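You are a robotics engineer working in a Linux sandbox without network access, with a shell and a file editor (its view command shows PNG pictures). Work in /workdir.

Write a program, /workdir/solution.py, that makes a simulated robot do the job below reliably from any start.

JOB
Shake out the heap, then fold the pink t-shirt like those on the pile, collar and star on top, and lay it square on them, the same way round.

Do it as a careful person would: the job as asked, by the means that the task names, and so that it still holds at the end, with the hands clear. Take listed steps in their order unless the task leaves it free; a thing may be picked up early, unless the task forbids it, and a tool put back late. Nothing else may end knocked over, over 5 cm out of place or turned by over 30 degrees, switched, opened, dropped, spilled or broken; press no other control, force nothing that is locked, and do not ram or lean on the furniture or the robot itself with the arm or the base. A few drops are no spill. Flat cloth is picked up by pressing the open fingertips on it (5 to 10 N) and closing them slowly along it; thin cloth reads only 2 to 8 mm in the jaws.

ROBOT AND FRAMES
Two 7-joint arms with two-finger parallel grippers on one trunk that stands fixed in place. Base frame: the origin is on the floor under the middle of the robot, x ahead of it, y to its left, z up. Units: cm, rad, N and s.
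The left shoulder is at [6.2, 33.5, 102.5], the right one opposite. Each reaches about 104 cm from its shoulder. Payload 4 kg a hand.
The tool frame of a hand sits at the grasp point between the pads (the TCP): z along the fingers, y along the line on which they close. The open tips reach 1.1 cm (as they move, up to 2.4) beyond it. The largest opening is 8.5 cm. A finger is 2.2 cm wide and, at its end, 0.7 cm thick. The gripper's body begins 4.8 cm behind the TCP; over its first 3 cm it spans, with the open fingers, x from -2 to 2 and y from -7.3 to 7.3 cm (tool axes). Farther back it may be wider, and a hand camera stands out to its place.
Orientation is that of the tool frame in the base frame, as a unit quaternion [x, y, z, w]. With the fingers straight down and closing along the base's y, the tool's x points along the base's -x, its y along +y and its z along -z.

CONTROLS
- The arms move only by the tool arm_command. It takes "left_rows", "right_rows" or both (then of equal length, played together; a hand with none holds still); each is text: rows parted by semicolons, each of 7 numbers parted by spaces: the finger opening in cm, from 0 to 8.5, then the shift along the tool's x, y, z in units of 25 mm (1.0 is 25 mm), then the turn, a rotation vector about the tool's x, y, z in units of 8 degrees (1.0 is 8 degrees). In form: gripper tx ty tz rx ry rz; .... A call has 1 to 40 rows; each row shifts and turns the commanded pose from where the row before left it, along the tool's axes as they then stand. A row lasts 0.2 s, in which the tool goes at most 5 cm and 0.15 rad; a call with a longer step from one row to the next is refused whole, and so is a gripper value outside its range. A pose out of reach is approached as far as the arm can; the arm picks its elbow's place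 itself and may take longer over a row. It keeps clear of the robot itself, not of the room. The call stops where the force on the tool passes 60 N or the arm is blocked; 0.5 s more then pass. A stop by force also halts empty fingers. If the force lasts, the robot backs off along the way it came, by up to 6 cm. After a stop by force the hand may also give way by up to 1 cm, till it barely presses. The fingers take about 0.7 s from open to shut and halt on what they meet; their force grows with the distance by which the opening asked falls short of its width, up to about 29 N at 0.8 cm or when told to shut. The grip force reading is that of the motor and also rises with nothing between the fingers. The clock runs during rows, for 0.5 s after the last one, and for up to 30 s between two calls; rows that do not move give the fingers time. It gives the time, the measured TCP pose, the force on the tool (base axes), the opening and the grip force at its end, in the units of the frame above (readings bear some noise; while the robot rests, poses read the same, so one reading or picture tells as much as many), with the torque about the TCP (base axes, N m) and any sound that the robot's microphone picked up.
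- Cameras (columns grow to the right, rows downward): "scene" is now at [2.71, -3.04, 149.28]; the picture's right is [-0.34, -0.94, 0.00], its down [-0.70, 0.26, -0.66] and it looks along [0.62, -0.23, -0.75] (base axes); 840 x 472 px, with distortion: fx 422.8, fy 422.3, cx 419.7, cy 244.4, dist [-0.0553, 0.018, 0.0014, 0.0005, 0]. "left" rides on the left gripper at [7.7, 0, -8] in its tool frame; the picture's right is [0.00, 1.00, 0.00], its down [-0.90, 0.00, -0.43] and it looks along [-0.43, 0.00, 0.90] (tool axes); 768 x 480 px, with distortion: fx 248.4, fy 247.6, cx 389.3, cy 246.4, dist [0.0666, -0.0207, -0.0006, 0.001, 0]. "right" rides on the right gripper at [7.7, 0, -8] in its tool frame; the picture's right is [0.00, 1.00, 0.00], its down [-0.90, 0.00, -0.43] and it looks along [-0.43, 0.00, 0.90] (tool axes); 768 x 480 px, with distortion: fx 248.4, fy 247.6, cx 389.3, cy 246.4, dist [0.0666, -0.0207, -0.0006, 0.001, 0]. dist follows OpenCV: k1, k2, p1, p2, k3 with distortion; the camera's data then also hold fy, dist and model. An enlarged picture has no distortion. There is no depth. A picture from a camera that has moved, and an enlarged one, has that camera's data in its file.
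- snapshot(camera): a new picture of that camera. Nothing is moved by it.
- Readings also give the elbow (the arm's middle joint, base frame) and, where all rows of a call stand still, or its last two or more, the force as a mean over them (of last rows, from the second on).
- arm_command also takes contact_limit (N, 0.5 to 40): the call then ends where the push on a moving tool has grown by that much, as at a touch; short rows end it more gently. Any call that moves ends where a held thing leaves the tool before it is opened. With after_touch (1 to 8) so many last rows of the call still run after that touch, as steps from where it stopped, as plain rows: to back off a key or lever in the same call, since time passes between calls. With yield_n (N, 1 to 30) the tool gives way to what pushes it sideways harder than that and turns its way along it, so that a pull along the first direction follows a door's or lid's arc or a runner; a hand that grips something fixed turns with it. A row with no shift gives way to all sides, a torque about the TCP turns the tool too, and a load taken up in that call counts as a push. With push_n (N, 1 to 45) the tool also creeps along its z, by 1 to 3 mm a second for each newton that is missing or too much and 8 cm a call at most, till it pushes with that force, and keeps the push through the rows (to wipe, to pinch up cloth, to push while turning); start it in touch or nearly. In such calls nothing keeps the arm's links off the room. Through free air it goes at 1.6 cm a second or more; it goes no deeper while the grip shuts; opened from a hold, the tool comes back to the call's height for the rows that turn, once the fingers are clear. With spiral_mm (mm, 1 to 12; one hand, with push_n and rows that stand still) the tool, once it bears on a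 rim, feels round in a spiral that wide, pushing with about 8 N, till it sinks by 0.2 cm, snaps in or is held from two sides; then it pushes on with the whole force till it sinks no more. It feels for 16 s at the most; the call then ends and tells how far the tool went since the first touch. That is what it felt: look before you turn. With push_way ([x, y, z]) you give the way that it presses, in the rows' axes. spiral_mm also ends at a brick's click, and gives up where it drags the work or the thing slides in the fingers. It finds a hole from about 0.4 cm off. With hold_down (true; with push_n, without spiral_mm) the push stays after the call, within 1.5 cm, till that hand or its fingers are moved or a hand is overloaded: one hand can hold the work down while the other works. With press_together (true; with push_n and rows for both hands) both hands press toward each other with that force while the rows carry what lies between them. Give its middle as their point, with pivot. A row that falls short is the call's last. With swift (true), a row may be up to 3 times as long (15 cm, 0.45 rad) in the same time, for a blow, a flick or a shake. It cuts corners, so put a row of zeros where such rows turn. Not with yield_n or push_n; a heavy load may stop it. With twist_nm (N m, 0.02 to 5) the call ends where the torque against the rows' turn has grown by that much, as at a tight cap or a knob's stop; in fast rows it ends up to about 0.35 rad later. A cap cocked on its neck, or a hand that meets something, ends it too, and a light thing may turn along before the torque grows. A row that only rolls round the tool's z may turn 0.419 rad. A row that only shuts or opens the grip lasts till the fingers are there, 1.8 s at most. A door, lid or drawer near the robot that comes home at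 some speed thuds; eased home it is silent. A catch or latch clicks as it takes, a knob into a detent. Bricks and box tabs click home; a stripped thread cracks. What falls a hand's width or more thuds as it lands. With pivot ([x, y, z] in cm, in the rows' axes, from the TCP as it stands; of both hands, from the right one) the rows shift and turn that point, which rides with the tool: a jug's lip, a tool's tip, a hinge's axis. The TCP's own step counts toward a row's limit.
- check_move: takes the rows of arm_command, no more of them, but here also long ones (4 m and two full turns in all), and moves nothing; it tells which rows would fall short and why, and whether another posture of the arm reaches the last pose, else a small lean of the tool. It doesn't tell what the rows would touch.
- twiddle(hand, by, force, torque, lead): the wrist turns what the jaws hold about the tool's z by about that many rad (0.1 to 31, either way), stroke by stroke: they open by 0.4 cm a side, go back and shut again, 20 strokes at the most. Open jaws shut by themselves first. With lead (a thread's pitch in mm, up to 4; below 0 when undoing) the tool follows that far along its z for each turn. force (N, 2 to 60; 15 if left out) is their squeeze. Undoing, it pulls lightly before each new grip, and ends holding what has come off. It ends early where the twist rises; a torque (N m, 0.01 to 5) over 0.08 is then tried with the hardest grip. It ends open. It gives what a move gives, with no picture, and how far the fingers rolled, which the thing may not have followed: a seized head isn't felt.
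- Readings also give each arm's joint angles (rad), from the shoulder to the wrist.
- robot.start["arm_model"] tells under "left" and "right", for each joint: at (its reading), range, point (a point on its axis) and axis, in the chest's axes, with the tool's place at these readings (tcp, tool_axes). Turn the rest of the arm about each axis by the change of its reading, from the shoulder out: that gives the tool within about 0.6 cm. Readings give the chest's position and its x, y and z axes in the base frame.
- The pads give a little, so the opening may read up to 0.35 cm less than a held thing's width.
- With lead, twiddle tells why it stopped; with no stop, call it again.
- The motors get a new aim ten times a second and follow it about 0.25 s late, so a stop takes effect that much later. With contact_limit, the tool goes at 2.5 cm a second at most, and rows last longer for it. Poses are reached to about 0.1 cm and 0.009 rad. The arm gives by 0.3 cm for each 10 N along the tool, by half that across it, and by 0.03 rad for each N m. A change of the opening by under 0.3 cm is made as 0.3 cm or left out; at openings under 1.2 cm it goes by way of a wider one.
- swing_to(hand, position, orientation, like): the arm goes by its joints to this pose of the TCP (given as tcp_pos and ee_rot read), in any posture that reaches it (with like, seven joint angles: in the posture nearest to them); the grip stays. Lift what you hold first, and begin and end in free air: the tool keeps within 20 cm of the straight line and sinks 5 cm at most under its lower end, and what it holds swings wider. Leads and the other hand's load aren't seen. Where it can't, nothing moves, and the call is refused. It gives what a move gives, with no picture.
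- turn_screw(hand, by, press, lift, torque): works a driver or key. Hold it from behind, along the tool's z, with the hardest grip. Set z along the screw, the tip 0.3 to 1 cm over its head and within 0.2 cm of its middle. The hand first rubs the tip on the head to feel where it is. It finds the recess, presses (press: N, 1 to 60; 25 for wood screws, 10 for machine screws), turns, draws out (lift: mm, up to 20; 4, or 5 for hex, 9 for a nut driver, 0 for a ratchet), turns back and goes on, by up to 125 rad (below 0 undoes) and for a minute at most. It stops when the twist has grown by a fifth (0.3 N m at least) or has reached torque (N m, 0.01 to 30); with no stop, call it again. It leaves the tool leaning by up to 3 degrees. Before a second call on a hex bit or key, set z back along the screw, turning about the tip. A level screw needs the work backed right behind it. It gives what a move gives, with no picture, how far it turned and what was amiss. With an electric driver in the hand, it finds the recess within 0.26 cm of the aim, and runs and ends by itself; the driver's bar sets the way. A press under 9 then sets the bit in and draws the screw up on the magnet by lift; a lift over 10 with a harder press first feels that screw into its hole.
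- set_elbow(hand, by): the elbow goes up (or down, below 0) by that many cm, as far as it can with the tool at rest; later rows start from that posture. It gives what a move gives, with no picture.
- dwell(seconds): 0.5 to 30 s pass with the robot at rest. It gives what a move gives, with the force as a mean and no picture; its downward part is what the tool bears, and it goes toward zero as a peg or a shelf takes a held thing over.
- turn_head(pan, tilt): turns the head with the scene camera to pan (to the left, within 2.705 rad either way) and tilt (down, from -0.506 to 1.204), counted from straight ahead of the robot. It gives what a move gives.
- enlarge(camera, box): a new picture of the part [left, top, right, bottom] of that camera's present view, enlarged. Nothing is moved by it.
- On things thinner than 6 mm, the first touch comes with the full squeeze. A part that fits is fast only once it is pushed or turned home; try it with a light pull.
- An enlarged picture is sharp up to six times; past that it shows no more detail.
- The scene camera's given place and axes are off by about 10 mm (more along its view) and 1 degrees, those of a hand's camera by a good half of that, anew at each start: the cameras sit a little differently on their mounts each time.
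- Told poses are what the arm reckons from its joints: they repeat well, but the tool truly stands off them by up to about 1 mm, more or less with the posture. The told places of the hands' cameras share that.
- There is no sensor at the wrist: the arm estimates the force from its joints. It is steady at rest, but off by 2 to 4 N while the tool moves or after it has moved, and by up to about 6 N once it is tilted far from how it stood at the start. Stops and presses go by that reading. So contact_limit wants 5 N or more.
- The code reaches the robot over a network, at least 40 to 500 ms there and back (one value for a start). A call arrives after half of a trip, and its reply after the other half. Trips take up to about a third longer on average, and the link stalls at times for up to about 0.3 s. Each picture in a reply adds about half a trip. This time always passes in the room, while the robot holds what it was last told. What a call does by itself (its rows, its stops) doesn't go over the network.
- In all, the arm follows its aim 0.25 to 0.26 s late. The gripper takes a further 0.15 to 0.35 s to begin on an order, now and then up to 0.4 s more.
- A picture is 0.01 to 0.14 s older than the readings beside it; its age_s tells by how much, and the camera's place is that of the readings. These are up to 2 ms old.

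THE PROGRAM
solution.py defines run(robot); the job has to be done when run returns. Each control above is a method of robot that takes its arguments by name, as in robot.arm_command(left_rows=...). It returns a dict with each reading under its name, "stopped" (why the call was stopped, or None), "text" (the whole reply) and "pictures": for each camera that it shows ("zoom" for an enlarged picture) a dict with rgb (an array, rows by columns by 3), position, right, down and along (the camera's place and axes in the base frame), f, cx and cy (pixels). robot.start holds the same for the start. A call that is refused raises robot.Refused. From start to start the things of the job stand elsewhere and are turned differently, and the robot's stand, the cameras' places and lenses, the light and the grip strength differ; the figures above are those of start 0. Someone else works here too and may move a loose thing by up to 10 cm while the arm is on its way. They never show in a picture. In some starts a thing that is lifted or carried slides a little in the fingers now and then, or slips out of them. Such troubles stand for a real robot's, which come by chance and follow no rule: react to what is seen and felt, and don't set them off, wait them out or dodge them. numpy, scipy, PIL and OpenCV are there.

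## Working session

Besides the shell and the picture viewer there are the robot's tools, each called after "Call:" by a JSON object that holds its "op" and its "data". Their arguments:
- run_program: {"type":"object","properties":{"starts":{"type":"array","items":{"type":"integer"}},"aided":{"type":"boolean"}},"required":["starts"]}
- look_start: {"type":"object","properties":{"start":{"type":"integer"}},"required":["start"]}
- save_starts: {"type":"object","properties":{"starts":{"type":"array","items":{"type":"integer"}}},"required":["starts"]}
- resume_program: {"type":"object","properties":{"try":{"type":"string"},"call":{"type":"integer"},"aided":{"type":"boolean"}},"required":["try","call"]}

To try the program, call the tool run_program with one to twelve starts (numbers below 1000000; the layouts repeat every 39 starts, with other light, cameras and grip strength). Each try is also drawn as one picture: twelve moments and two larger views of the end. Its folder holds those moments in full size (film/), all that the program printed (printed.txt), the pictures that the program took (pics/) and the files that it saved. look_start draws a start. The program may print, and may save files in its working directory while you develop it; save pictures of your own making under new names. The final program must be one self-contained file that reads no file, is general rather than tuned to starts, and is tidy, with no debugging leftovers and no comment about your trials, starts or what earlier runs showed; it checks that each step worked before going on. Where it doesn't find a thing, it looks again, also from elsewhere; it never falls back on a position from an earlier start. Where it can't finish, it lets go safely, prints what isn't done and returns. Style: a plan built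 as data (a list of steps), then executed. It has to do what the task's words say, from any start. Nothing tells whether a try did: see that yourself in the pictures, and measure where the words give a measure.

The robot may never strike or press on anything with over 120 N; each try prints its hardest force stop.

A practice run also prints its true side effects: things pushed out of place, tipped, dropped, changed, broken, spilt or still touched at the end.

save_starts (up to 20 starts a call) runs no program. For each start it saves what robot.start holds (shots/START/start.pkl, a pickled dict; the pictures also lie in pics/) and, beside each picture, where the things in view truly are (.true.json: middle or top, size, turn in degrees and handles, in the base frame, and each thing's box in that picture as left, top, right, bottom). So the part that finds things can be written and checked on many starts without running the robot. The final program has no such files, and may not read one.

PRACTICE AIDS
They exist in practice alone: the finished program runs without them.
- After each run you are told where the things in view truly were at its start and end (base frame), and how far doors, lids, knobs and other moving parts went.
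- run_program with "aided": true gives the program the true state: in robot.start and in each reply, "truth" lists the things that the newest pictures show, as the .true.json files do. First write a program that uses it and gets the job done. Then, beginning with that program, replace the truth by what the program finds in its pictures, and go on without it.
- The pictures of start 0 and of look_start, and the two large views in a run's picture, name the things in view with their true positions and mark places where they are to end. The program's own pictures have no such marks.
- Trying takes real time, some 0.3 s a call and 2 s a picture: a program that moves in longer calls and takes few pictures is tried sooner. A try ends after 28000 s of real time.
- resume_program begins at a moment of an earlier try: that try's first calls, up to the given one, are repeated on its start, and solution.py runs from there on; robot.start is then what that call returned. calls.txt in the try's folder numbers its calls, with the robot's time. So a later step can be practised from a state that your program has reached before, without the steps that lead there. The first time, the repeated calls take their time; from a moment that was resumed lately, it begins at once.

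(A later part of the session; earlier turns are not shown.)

```bash
cd /workdir; cat src/c_job.py
```

```text
# ---------------------------------------------------------------- the job

# The jaws start round xy + slide with that gap and meet at xy, with their lowest corner at z.
Pinch = namedtuple("Pinch", "xy rot gap slide z")
HOVER = TABLE + 10
HANG_X = 64.0
HEM_X = BACK - 1.3
EDGE_BITE = 2.3
TIME_ALLOWED = 900.0
TIME_ALLOWED = 235.0  #D
TILT = 1.0
EASY_POSTURE = {"left": [0.3, 0.45, 0.0, 1.2, 0.0, 1.5, 0.5], "right": [0.0, 0.4, 0.0, 1.25, 0.0, 1.5, 0.7]}
HEM_SHORT = 3.0
FOLD_GRIP = 6.0
SPLAY = {"left": 22, "right": 33}


def centred_pinch(xy, heading, lean, z=TABLE):
    """Both fingers press on the cloth and gather it."""
    lowest_edge = 1.1 * np.cos(np.radians(lean)) * np.clip(lean / 10, -1, 1)
    return Pinch(xy + lowest_edge * way(heading), facing(heading, lean), 4.0, np.zeros(2), z)


def edge_pinch(edge, outward, rot):
    """One finger holds the cloth down while the other comes in from beyond its edge."""
    return Pinch(edge - EDGE_BITE * outward, rot, 3.6, 1.8 * outward, TABLE)


def opened(pinch, height=0.0):
    return tips_at(pinch.xy + pinch.slide, pinch.z + height, pinch.rot, pinch.gap)


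def arc(count):
    """For a turn of half a circle: the share of the way gone, the share of the height, and the angle."""
    return [((1 - np.cos(angle)) / 2, np.sin(angle), angle) for angle in np.linspace(0, np.pi, count + 1)[1:]]


class Job:
    def __init__(self, robot):
        self.arms = Arms(robot)
        self.errors = {}
        self.pile = None
        self.shirt = None
        self.frame = None
        self.let_go_at = []
        self.chance = np.random.default_rng(0)

    # ------------------------------------------------------------ places

    @property
    def pile_edge(self):
        return self.pile.frame.origin[1] - self.pile.width / 2 - 1

    @property
    def middle(self):
        """The y at which the spread shirt has room on both sides."""
        return np.clip((EXTRACTOR[1][1] + self.pile_edge) / 2, EXTRACTOR[1][1] + 23, EXTRACTOR[1][1] + 26.5)

    def parked(self, hand):
        return tips_at((50, -5 + 40 * SIDE[hand]), TABLE + 33, facing(-20 * SIDE[hand], 20), 8.5)

    def overhead(self, xy=(58, -4), height=38):
        return tips_at(xy, TABLE + height, facing(-15, 25), 8.5)

    def rising(self):
        """Legs that take low hands straight up."""
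        low = {hand: pose for hand, pose in self.arms.told.items() if pose.pos[2] < HOVER}
        return [Leg({hand: raised(pose, HOVER + 2 - pose.pos[2]) for hand, pose in low.items()}, FAST)] if low else []

    def going(self, goals, first=()):
        """The first legs, then legs that take the hands to the goals."""
        start = dict(self.arms.told)
        for leg in first:
            start.update(leg.poses)
        return [*first, *self.arms.route(start, goals)]

    # ------------------------------------------------------------ looking

    def picture(self, hand="left"):
        return remounted(self.arms.look(hand), self.errors[hand])

    def view(self, pose, first=()):
        self.arms.move(self.going({"left": pose, "right": self.parked("right")}, first))
        return self.picture()

    def survey(self, first=()):
        """Plays the first legs, then finds the shirt from above; if need be, from other places."""
        for spot in ((58, -4), (56, -24), (54, 22)):
            self.shirt = find_shirt(self.view(self.overhead(spot), first), self.pile)
            self.arms.look("scene")  #D
            if self.shirt:
                log("SURVEY", area(self.shirt.mask), self.shirt.points.min(0), self.shirt.points.max(0))  #D
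                return
            first = ()
        raise Trouble("the shirt is not in view")

    def over_pile(self):
        return tips_at(self.pile.frame.origin - (3, 0), self.pile.top + 26, facing(0, 15), 8.5)

    def look_round(self):
        """Sets the hands' cameras right, and finds the pile."""
        self.arms.call("turn_head", pan=-0.1, tilt=0.72)
        pictures = {hand: [self.arms.look(hand)] for hand in HANDS}
        for hand in HANDS[::-1]:
            self.arms.swing(hand, tips_at((52, -9 + 29 * SIDE[hand]), TABLE + 31, facing(-45 * SIDE[hand], 0), 8.5), EASY_POSTURE[hand])
        tour = (((56, 18, 0, 15), (56, -14, 0, 15)), ((56, 34, 15, 15), (58, 2, 40, 25)), ((58, -2, -15, 25), (52, -36, 20, 20)))
        for stops in (None, *tour):
            if stops:
                self.arms.move([Leg({hand: tips_at((x, y), TABLE + 31, facing(heading, lean), 8.5)
                                     for hand, (x, y, heading, lean) in zip(HANDS, stops)}, FAST), Leg({}, FAST)])
            for hand in HANDS:
                pictures[hand].append(self.arms.look(hand))
        self.errors = {hand: mount_error(pictures[hand]) for hand in HANDS}
        first, second = (remounted(picture, self.errors["left"]) for picture in pictures["left"][2:4])
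        self.pile = find_pile(second, pile_top(first, second))

    def peek(self):  #D
        self.arms.call("enlarge", camera="scene", box=[130, 170, 570, 440])  #D

    def tips(self, hand):
        pose = self.arms.told[hand]
        return pose.pos + pose.rot.apply([0, 0, 2.4])

    def hang(self):
        length, star = hanging(self.arms.look("scene"), [self.tips(hand) for hand in self.arms.holding()])
        log("HANG", length, star)  #D
        return length, star

    # ------------------------------------------------------------ pinching and letting go

    def pinch_choices(self, hand, xy, heading):
        """Pinches at xy that the arm can make, each with its cost; the best lean along the heading."""
        outward = bearing(xy - shoulder(hand)[:2])
        choices = []
        for turn in range(-90, 91, 15):
            for lean in (10, 0, -10, 20, 30, 35, 40, 45, 50, 55, 60):
                pinch = centred_pinch(xy, outward + turn, lean)
                pose = opened(pinch)
                if in_reach(hand, pose):
                    body = balls(hand, pose)
                    cramped = max(1.5 - gap_to_boxes(body, (EXTRACTOR, MIRROR, SUNDRIES)), 0)
                    askew = abs(wrap(2 * (outward + turn - heading))) / 2
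                    choices.append((askew / 45 + (max(lean - 15, 0) / 25) ** 2 + abs(turn) / 200 + 4 * cramped, pinch, body))
                    if lean >= 20:
                        break
        return choices

    def pair_pinches(self, points):
        """Shares two places out between the hands, with the arms clear of each other."""
        near, far = sorted(points, key=lambda point: point[0])
        crosswise = abs(far[1] - near[1]) > 0.5 * (far[0] - near[0])
        left_is_far = far[1] > near[1] if crosswise else far[1] + near[1] > -16
        left, right = (far, near) if left_is_far else (near, far)
        heading = bearing(left - right) - 90
        pairs = [(a[0] + b[0] + max(8 - gap_between(a[2], b[2]), 0) ** 2 / 6, a[1], b[1])
                 for a in self.pinch_choices("left", left, heading) for b in self.pinch_choices("right", right, heading)]
        cost, *pinches = min(pairs, key=lambda pair: pair[0], default=(np.inf, None, None))
        return cost, dict(zip(HANDS, pinches))

    def pinch(self, pinches, first=()):
        """Presses the open fingers on the cloth and closes them; the hand that is not needed waits aside."""
        log("PINCH", {h: (np.round(p.xy, 1).tolist(), np.round(p.rot.apply([0, 0, 1]), 2).tolist(), round(bearing(p.rot.apply([1, 0, 0])))) for h, p in pinches.items()})  #D
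        above = {hand: opened(pinches[hand], HOVER - TABLE) if hand in pinches else self.parked(hand) for hand in HANDS}
        legs = self.going(above, first)
        legs += [Leg({hand: opened(pinch, height) for hand, pinch in pinches.items()}, FAST) for height in (3.5, 1.3, 0.4, -0.05)]
        for index, (gap, slid) in enumerate(((2.8, 0.05), (2.0, 0.22), (1.3, 0.44), (0.0, 0.65), (0.0, 1.0), (0.0, 1.0))):
            rub = 0.12 * (index in (0, 2))
            legs.append(Leg({hand: tips_at(pinch.xy + (1 - slid) * pinch.slide + rub * pinch.rot.apply([1, 0, 0])[:2], pinch.z - 0.05, pinch.rot, gap)
                             for hand, pinch in pinches.items()}, FAST))
        self.arms.move(legs)
        if max(self.arms.reading[hand + "_finger_gap"] for hand in pinches) > 1.0:
            self.arms.call("dwell", seconds=0.5)
        for hand in pinches: self.arms.look(hand)  #D
        self.check_hold(pinches)

    def check_hold(self, hands):
        if set(hands) - set(self.arms.holding()):
            raise Trouble("a hand has no cloth in it")

    def releasing(self, poses, sweeps=None, gap=3.5):
        """Legs that open the hands where they are, stroke the cloth by the sweeps, and rise."""
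        self.let_go_at = [(pose.pos + pose.rot.apply([0, 0, 2.4]))[:2] for pose in poses.values()]
        spread = {hand: raised(pose, gap / 2 * abs(pose.rot.apply([0, 1, 0])[2]) + 0.15)._replace(gap=gap) for hand, pose in poses.items()}
        legs = [Leg({}, FAST), Leg(spread, FAST), Leg({}, FAST), Leg({}, FAST), Leg({}, FAST)]
        if sweeps:
            spread = {hand: pose._replace(pos=pose.pos + np.r_[sweeps[hand], 0.3]) for hand, pose in spread.items()}
            legs.append(Leg(spread, 1.5))
        return legs + [Leg({hand: raised(pose, height) for hand, pose in spread.items()}, FAST) for height in (2.5, 11)]

    def lay(self, legs, sweeps=None):
        """Plays the legs, lets go at their end and looks at the shirt."""
        ends = {}
        for leg in legs:
            ends.update(leg.poses)
        self.survey(legs + self.releasing(ends, sweeps))

    def let_go(self):
        """Lays down whatever the hands hold, opens them and takes them up."""
        holding = self.arms.holding()
        low = all(self.tips(hand)[2] < TABLE + 8 for hand in holding)
        if len(holding) == 1 and not low:
            return self.shake_and_trail(holding[0])
        if holding and not low:
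            span = distance(*(self.tips(hand) for hand in HANDS))
            return self.lay_backwards(span, 30)
        shut = {hand: pose for hand, pose in self.arms.told.items() if pose.gap < 2 and pose.pos[2] < HOVER}
        self.survey(self.releasing(shut) if shut else self.rising())

    # ------------------------------------------------------------ shaking out and spreading

    def shake_and_trail(self, hand):
        """Shakes the shirt from one hand, and trails it out along the table."""
        other, start = OTHER[hand], self.pile_edge - 9

        def at(y, height, lean=35):
            return Leg({hand: carrying(hand, (62, y), TABLE + height, -25 * SIDE[hand], lean)}, FAST)

        aside = tips_at((46, -5 + 46 * SIDE[other]), TABLE + 33, facing(-20 * SIDE[other], 20), 8.5)
        free = {other: raised(self.arms.told[other], max(HOVER + 2 - self.arms.told[other].pos[2], 0))._replace(gap=4.0)}
        lift = max(TABLE + 14 - self.tips(hand)[2], 0)
        legs = [Leg({hand: raised(self.arms.told[hand], lift / 4)}, FAST), Leg({hand: raised(self.arms.told[hand], lift), **free}, FAST)]
        legs.append(Leg({**at(-8, 50).poses, other: aside}, FAST))
        self.arms.move(legs + [at(-8, height) for height in (38, 50, 38, 50)] + [Leg({}, FAST)] * 2)
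        self.check_hold([hand])
        length = np.clip(self.hang()[0], 24, 48)
        end = max(start - length, -40 if hand == "right" else -28)
        stops = ((start, length + 1, 35), (start - 1, length - 3, 35), ((start + end) / 2, length / 2 - 3, 15), (end + 3, 3, 5), (end, 0.6, 5))
        self.lay([at(*stop)._replace(pace=8.0) for stop in stops])

    def shake_out(self):
        """Lifts the heap by its top and shakes it."""
        heap = find_shirt(self.view(self.overhead()), self.pile, height=4)
        if heap is None:
            self.survey()
            heap = self.shirt
        self.pinch({"right": centred_pinch(heap.near(heap.points.mean(0)), 20, 0, TABLE + 2.8)})
        self.shake_and_trail("right")

    def shake_by_corner(self):
        """Lifts the shirt by the corner farthest from where it was held, and shakes it."""
        held = np.mean(self.let_go_at, axis=0) if self.let_go_at else self.shirt.points.mean(0)
        choices = [(cost - distance(xy, held) / 5 + 2 * (hand == "left"), hand, pinch) for xy, inward in self.shirt.tips()
                   for hand in HANDS for cost, pinch, _ in self.pinch_choices(hand, xy, bearing(inward))]
        if not choices:
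            raise Trouble("the shirt is out of reach")
        _, hand, pinch = min(choices, key=lambda choice: choice[0])
        self.pinch({hand: pinch})
        self.shake_and_trail(hand)

    def abreast(self, span, x, height, lean, pace=FAST):
        """A leg to where the hands hold the shirt side by side."""
        middle = min(self.middle, MIRROR[0][1] - 10 - span / 2)
        for lean in range(lean, 80, 2):
            poses = {hand: tips_at((x, middle + SIDE[hand] * span / 2), TABLE + height, facing(-15 * SIDE[hand], lean)) for hand in HANDS}
            if all(in_reach(hand, pose) for hand, pose in poses.items()):
                break
        return Leg(poses, pace)

    def hold_up(self, pinches, slack, widest, height):
        """Lifts the shirt with both hands, draws it taut and shakes it. Gives its span, its length and whether the star shows."""
        self.pinch(pinches)
        lifts = [Leg({hand: raised(self.arms.told[hand], lift) for hand in HANDS}, FAST) for lift in (3, 12)]
        self.arms.move(lifts + [self.abreast(slack, HANG_X, height, 25, 10.0)] + [Leg({}, FAST)])
        self.check_hold(HANDS)
        self.arms.play([self.abreast(widest, HANG_X, height, 25, 1.0)], contact_limit=5)
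        span = self.tips("left")[1] - self.tips("right")[1] - 1.0
        log("SPAN", span)  #D
        shake = [self.abreast(span - 1, HANG_X, height + step, 25) for step in (-8, 3, -8)]
        self.arms.move(shake + [self.abreast(span, HANG_X, height, 25)] + [Leg({}, FAST)] * 2)
        self.check_hold(HANDS)
        return span, *self.hang()

    def lay_backwards(self, span, length):
        """Lays the hanging shirt down towards the robot."""
        near = FRONT + (4.5 if length > 33 else 8)
        far = min(BACK - 3, near + length + 7)
        stops = ((far, length + 2, 25), (far, length, 25), (far - 3, length - 3.5, 25), ((far + near) / 2, length / 2 - 2, 25), (near + 1.5, 2, 5), (near, 0.4, 5))
        self.lay([self.abreast(span, *stop, BRISK) for stop in stops])

    def lay_forwards(self, span):
        """Lowers the shirt in front of the table and draws it over the edge, so that it comes to lie smooth."""
        stops = ((FRONT - 7, 45, 10), (FRONT - 7, 16, 0), (FRONT + 5, 9, 0), (HEM_X - 10, 3, 10), (HEM_X - 2.5, 1, 20), (HEM_X - 2, 0.3, 20))
        self.lay([self.abreast(span, *stop, BRISK + 1) for stop in stops])

    def lay_sideways(self, span, length, by_hem):
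        """Lays the shirt down a quarter turned, with the hem to the left, so that the hands can change sides."""
        left_end = min(self.pile_edge - 7, 8.0)
        start, end = (-20.0, left_end) if by_hem else (left_end, -20.0)
< truncated lines 289-294 >
...erp(y, (-26, 8), (-35, -15)) * turned),
                        "right": carrying("right", centre - line, TABLE + height, 15 + 25 * turned, 25)}, 8.0)

        way_on = np.sign(end - start)
        legs = [at((self.middle + start) / 2, length + 4, 0.5), at(start, length + 2)]
        if by_hem:
            legs += [at(start - 6, length - 6), at(start - 6, 22), at((start + end) / 2, 9)]
        else:
            legs += [at(start, length), at(start + 3 * way_on, length - 3.5), at(end, length - abs(end - start) - 2)]
        self.lay(legs + [at(end, 2.5), at(end, 0.5)])

    def lies_flat(self):
        """Whether the shirt lies open and face down, with the hem at the back; notes its frame."""
        misfit, frame = self.shirt.match(HEM)
        hem = frame.place((LENGTH, 0))
        downs, acrosses = frame.measure(self.shirt.points).T
        sleeves = min(acrosses.max(), -acrosses.min())
        covered = self.shirt.depth(frame.place(patch((8, 14, 20, 26), (-12, 0, 12)))).min()
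        log("FLAT?", misfit, hem, frame.angle, "top", downs.min(), "sleeves", acrosses.min(), acrosses.max(), "covered", covered, "star", self.shirt.star)  #D
        neck = self.shirt.fit(NECK, frame)[1].origin
        self.frame = Frame(neck, bearing(hem - neck))
        log("FRAME", neck, self.frame.angle, distance(hem, neck))  #D
        return (misfit < 1 and not self.shirt.star and abs(frame.angle) < 10 and abs(hem[0] - HEM_X) < 3 and -1.8 < hem[1] - self.middle < 3.5
                and sleeves > 17.5 and covered > 0.8 and -2 < downs.min() < 3.5)

    def spread_once(self):
        """Takes the shirt by the best two corners that show, and lays it down more open than it was."""
        misfit, frame = self.shirt.match(HEM)
        if misfit < 1:
            cost, pinches = self.pair_pinches([self.shirt.near(frame.place((LENGTH - 1.8, side * (HALF_WIDTH - 2.0))), 1.0) for side in (1, -1)])
            log("HEM", misfit, cost)  #D
            if cost < 10:
                span, length, star = self.hold_up(pinches, 21, 30, 46)
                return self.lay_sideways(span, LENGTH - 2, True) if star else self.lay_forwards(span)
        misfit, frame = min((self.shirt.match(pattern) for pattern in TOPS), key=lambda match: match[0])
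        if misfit < 1:
            cost, pinches = self.pair_pinches([self.shirt.near(frame.place((7.8, side * 15.7))) for side in (1, -1)])
            log("TOP", misfit, cost)  #D
            if cost < 10:
                span, length, star = self.hold_up(pinches, 24, 35, 42)
                length = min(length - 1, LENGTH - 7)
                return self.lay_backwards(span, length) if star or length < 30 else self.lay_sideways(span, length, False)
        choices = []
        for points in itertools.combinations([xy for xy, _ in self.shirt.tips()], 2):
            if distance(*points) > 27:
                cost, pinches = self.pair_pinches(points)
                repeated = len(self.let_go_at) == 2 and all(distance(self.let_go_at, point).min() < 6 for point in points)
                if cost < 10 and not repeated:
                    choices.append((distance(*points) - cost + self.chance.uniform(0, 2), distance(*points), pinches))
        if not choices:
            log("SINGLE")  #D
            return self.shake_by_corner()
        _, apart, pinches = max(choices, key=lambda choice: choice[0])
        log("PAIR", apart)  #D
        span, length, _ = self.hold_up(pinches, apart - 4, min(apart + 12, 54), 38)
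        self.lay_backwards(span, np.clip(length - 1, 15, 38))

    def spread(self):
        while not self.lies_flat():
            if self.arms.reading["time_s"] > TIME_ALLOWED:
                raise Trouble("the shirt will not lie flat")
            if self.arms.reading["time_s"] > TIME_ALLOWED - 100: raise SystemError("late")  #D
            self.spread_once()

    # ------------------------------------------------------------ folding

    def side_edge(self, down, side):
        """The place on the shirt's left (1) or right (-1) edge at that distance from the collar."""
        inner, outward = self.frame.place((down, 0)), side * self.frame.across
        return inner + self.shirt.edge(inner, outward) * outward

    def half_widths(self, downs, side):
        return np.array([side * self.frame.measure(self.side_edge(down, side))[1] for down in downs])

    def far_end(self, across=0.0):
        """How far from the collar the cloth ends."""
        return np.median([15 + self.shirt.edge(self.frame.place((15, across + step)), self.frame.along) for step in (-2, 0, 2)])

    def side_pinch(self, hand, edge, splay):
        """A pinch of the edge on the hand's own side; the fingers lean no more than reach demands."""
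        heading = self.frame.angle - SIDE[hand] * splay
        for lean in range(0, 65, 2):
            pinch = edge_pinch(edge, SIDE[hand] * way(heading + 90), facing(heading, lean, -SIDE[hand] * TILT))
            if in_reach(hand, opened(pinch)):
                break
        return pinch

    def held_at(self, hand, pinch, across, height, tilt):
        """The pose that holds the pinched cloth at that distance from the shirt's middle line, with the fingers tilted inwards."""
        place = self.frame.place((self.frame.measure(pinch.xy)[0], SIDE[hand] * across))
        fingers = pinch.rot.apply([0, 0, 1]) - SIDE[hand] * np.tan(np.radians(tilt)) * np.r_[self.frame.across, 0]
        return reaching(hand, place, TABLE + height, fingers, pinch.rot.apply([1, 0, 0]))

    def turning_in(self, hand, pinch, fold, height, tilt):
        """Legs that carry a pinched edge over the fold line, and how far from the middle line they end."""
        radius = SIDE[hand] * self.frame.measure(pinch.xy)[1] - fold
        return [Leg({hand: self.held_at(hand, pinch, fold + radius * (1 - 2 * share), height * share + (0.55 * radius + 0.5) * rise, tilt * share)}, 4.5)
                for share, rise, _ in arc(6)], fold - radius

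    def fold_corners(self):
        """Turns the two corners of the hem in, one after the other."""
        pinches = {hand: self.side_pinch(hand, self.side_edge(self.far_end(12 * SIDE[hand]) - 2.0, SIDE[hand]), 4) for hand in HANDS}
        self.pinch(pinches)
        self.peek()  #D
        legs = []
        for hand in HANDS[::-1]:
            legs += self.turning_in(hand, pinches[hand], self.pile.width / 2 - 1.4, 0.7, 14)[0]
            legs += self.releasing(legs[-1].poses, {hand: -1.5 * SIDE[hand] * self.frame.across})
            legs.append(Leg({hand: opened(pinches[hand], 15)}, FAST))
        self.survey(legs)
        self.report()  #D

    def flap_edge(self, hand):
        """How far from the middle line the side that the hand is turning in is folded."""
        pink, _ = colours(from_above(self.picture(hand), TABLE + 0.7))
        flap = Outline(blobs(pink, 20)[0])
        starts = self.frame.place(patch((13, 15, 17, 19), (3 * SIDE[hand],)))
        return 3 + np.median([flap.edge(start, SIDE[hand] * self.frame.across) for start in starts])

    def fold_sleeves(self):
        """Folds each side of the shirt over its back by the sleeve, till the fold is seen to lie right."""
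        downs, acrosses = self.frame.measure(self.shirt.points).T
        fold, legs = self.pile.width / 2 - 0.3, []
        for hand, height in (("right", 1.0), ("left", 1.6)):
            out = np.where(downs < 24, SIDE[hand] * acrosses, 0)
            edge = self.side_edge(downs[out > out.max() - 3].mean(), SIDE[hand])
            edge[1] = min(edge[1], self.pile_edge - 1.5)
            pinch = self.side_pinch(hand, edge, 0)
            self.pinch({hand: pinch}, legs)
            self.peek()  #D
            legs, across = self.turning_in(hand, pinch, fold + 0.5, height, 0)
            self.arms.move(legs)
            for _ in range(3):
                self.check_hold([hand])
                excess = self.flap_edge(hand) - fold
                log("FLAP", hand, across, excess)  #D
                if excess < 0.3:
                    break
                across -= 2 * min(excess, 2.5)
                self.arms.move([Leg({hand: self.held_at(hand, pinch, across, height + rise, 0)}, GENTLE) for rise in (0.6, 0)])
            self.peek()  #D
            legs = self.releasing({hand: self.arms.told[hand]}, {hand: -2.0 * SIDE[hand] * self.frame.across})
        self.survey(legs)
        self.report()  #D

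    def report(self):  #D
        self.peek()  #D
        for side in (1, -1): log("EDGES", side, self.half_widths(np.arange(5, self.far_end() - 1, 3.5), side), self.far_end())  #D

    def fold_hem(self):
        """Lays the hem half of the strip on the collar half."""
        frame, grip = self.frame, self.far_end() - 2.2
        pinches = {hand: self.side_pinch(hand, self.side_edge(grip, SIDE[hand]), 15) for hand in HANDS}
        self.pinch(pinches)
        self.peek()  #D
        run = grip - (HEM_SHORT + 2.2)

        def at(half, share, height, pitch):
            ahead = np.r_[np.cos(pitch) * frame.along, np.sin(pitch)]
            return Leg({hand: reaching(hand, frame.place((grip - share * run, SIDE[hand] * half)), TABLE + height,
                                       slanted(frame.angle, 28 * (1 - share), -SIDE[hand] * (14 + 14 * share + 20 * np.sin(pitch))), ahead)
                        for hand in HANDS}, 5.0)

        half = distance(pinches["left"].xy, pinches["right"].xy) / 2
        self.arms.move([Leg({hand: raised(self.arms.told[hand], 1) for hand in HANDS}, FAST), at(half, 0.02, 3, 0.3)])
        self.arms.play([at(self.pile.width / 2 - 0.7, 0.02, 3, 0.3)._replace(pace=1.0)], contact_limit=5)
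        self.check_hold(HANDS)
        log("TAUT", 2 * half, distance(self.tips("left"), self.tips("right")))  #D
        self.peek()  #D
        half = distance(self.tips("left"), self.tips("right")) / 2 - 0.3
        legs = [at(half, share, 1.6 * share + 0.36 * run * rise ** 1.2, np.interp(share, (0, 0.15, 0.5, 0.85, 1), np.radians((10, 45, 100, 148, 158))))
                for share, rise, _ in arc(12)[1:]]
        self.arms.move(legs[:5]); self.peek(); self.arms.move(legs[5:]); self.peek(); [self.arms.look(h) for h in HANDS]; legs = legs[-1:]  #D
        self.lay(legs, {hand: 2.0 * SIDE[hand] * frame.across for hand in HANDS})
        self.report()  #D
        log("BUNDLE", *self.shirt.box()[0], *self.shirt.box()[1:])  #D

    def stack(self):
        """Lifts the shirt by its fold and lays it on the pile collar first, which turns the star up."""
        frame, length = self.frame, self.far_end()
        self.pile = pile = find_pile(self.view(self.over_pile()), self.pile.top)
        middle = np.mean(self.half_widths((12, 15, 18), 1) - self.half_widths((12, 15, 18), -1)) / 2

        def grip(hand, axes, pitch):
            inward = np.r_[-SIDE[hand] * axes.across, 0]
            down = np.r_[np.sin(np.radians(pitch)) * axes.along, -np.cos(np.radians(pitch))]
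            return aimed(down + np.tan(np.radians(SPLAY[hand])) * inward, -inward)

        def at(axes, along, across, height, pitch, pace=4.5):
            for pitch in range(pitch, 85, 2):
                poses = {hand: tips_at(axes.place((along, across + SIDE[hand] * FOLD_GRIP)), height, grip(hand, axes, pitch)) for hand in HANDS}
                if all(in_reach(hand, pose) for hand, pose in poses.items()):
                    break
            return Leg(poses, pace)

        pinches = {}
        for hand in HANDS:
            across = middle + SIDE[hand] * FOLD_GRIP
            pinches[hand] = edge_pinch(frame.place((self.far_end(across), across)), frame.along, grip(hand, frame, 0))._replace(z=TABLE + 0.35)
        self.pinch(pinches)
        self.peek()  #D
        drop = length - 1.3
        first, last = min(pile.length / 2 + 0.5, MIRROR[0][0] - 5.0 - pile.frame.origin[0]), 1.8 - (length - 0.7) / 2
        legs = [at(frame, length - EDGE_BITE, middle, TABLE + 3, 0), at(frame, length - 5, middle, TABLE + 12, 0),
                at(frame, length - 9, middle, pile.top + drop + 3, 20), at(pile.frame, first - 3, 0, pile.top + drop + 3, 35, BRISK)]
        self.arms.move(legs[:3]); self.peek(); [self.arms.look(h) for h in HANDS]; legs = legs[3:]  #D
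        self.arms.move(legs + [at(pile.frame, first, 0, pile.top + drop + 2, 35)] + [Leg({}, FAST)] * 2)
        self.check_hold(HANDS)
        self.peek()  #D
        legs = [at(pile.frame, first + (last - first) * np.sin(angle) ** 1.15, 0, pile.top + 0.7 + (drop - 1.7) * np.cos(angle) ** 1.6, 15, GENTLE)
                for angle in np.radians(np.linspace(0, 89.9, 10))]
        self.arms.move(legs[:3]); self.peek(); self.arms.move(legs[3:6]); self.peek(); self.arms.move(legs[6:]); self.peek(); [self.arms.look(h) for h in HANDS]; legs = legs[-1:]  #D
        picture = self.view(self.over_pile(), legs + self.releasing(legs[-1].poses, {hand: -2.5 * pile.frame.along for hand in HANDS}, 3.0))
        self.peek()  #D
        try: find_pile(picture, pile.top + 1.5)  #D
        except Trouble: log("NO STAR ON PILE")  #D

    def clear_hands(self):
        self.arms.move(self.going({hand: self.parked(hand) for hand in HANDS}, self.rising()))


# What a step is called, what it does, and the step to go back to when it fails.
Step = namedtuple("Step", "name action redo")
SPREAD = "spread the shirt face down"
PLAN = [
    Step("find the pile", Job.look_round, "find the pile"),
    Step("shake out the heap", Job.shake_out, "shake it by a corner"),
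    Step("shake it by a corner", Job.shake_by_corner, "shake it by a corner"),
    Step(SPREAD, Job.spread, SPREAD),
    Step("turn the hem's corners in", Job.fold_corners, SPREAD),
    Step("fold the sleeves and sides in", Job.fold_sleeves, SPREAD),
    Step("fold the hem to the collar", Job.fold_hem, SPREAD),
    Step("lay it on the pile", Job.stack, SPREAD),
    Step("take the hands away", Job.clear_hands, "take the hands away"),
]


def resumed(job):  #D
    job.look_round(); job.survey(); job.lies_flat(); return 4  #D


def run(robot):
    job = Job(robot)
    names = [step.name for step in PLAN]
    index, upset, troubles = 0, False, 0
    if robot.start["time_s"] > 1: index = resumed(job)  #D
    while index < len(PLAN):
        try:
            if upset and job.pile:
                job.let_go()
            upset = False
            if job.arms.reading["time_s"] > TIME_ALLOWED and index <= names.index(SPREAD) or troubles > 12:
                break
            log("STEP", names[index], job.arms.reading["time_s"])  #D
            PLAN[index].action(job)
            index += 1
        except SystemError: break  #D
        except (Trouble, robot.Refused) as trouble:
            log("TROUBLE", names[index], trouble)  #D
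            if robot.start["time_s"] > 1: job.peek(); break  #D
            index, upset, troubles = names.index(PLAN[index].redo), True, troubles + 1
            if troubles > 15:
                break
    if index < len(PLAN):
        print("Not done:", "; ".join(names[index:]))
```

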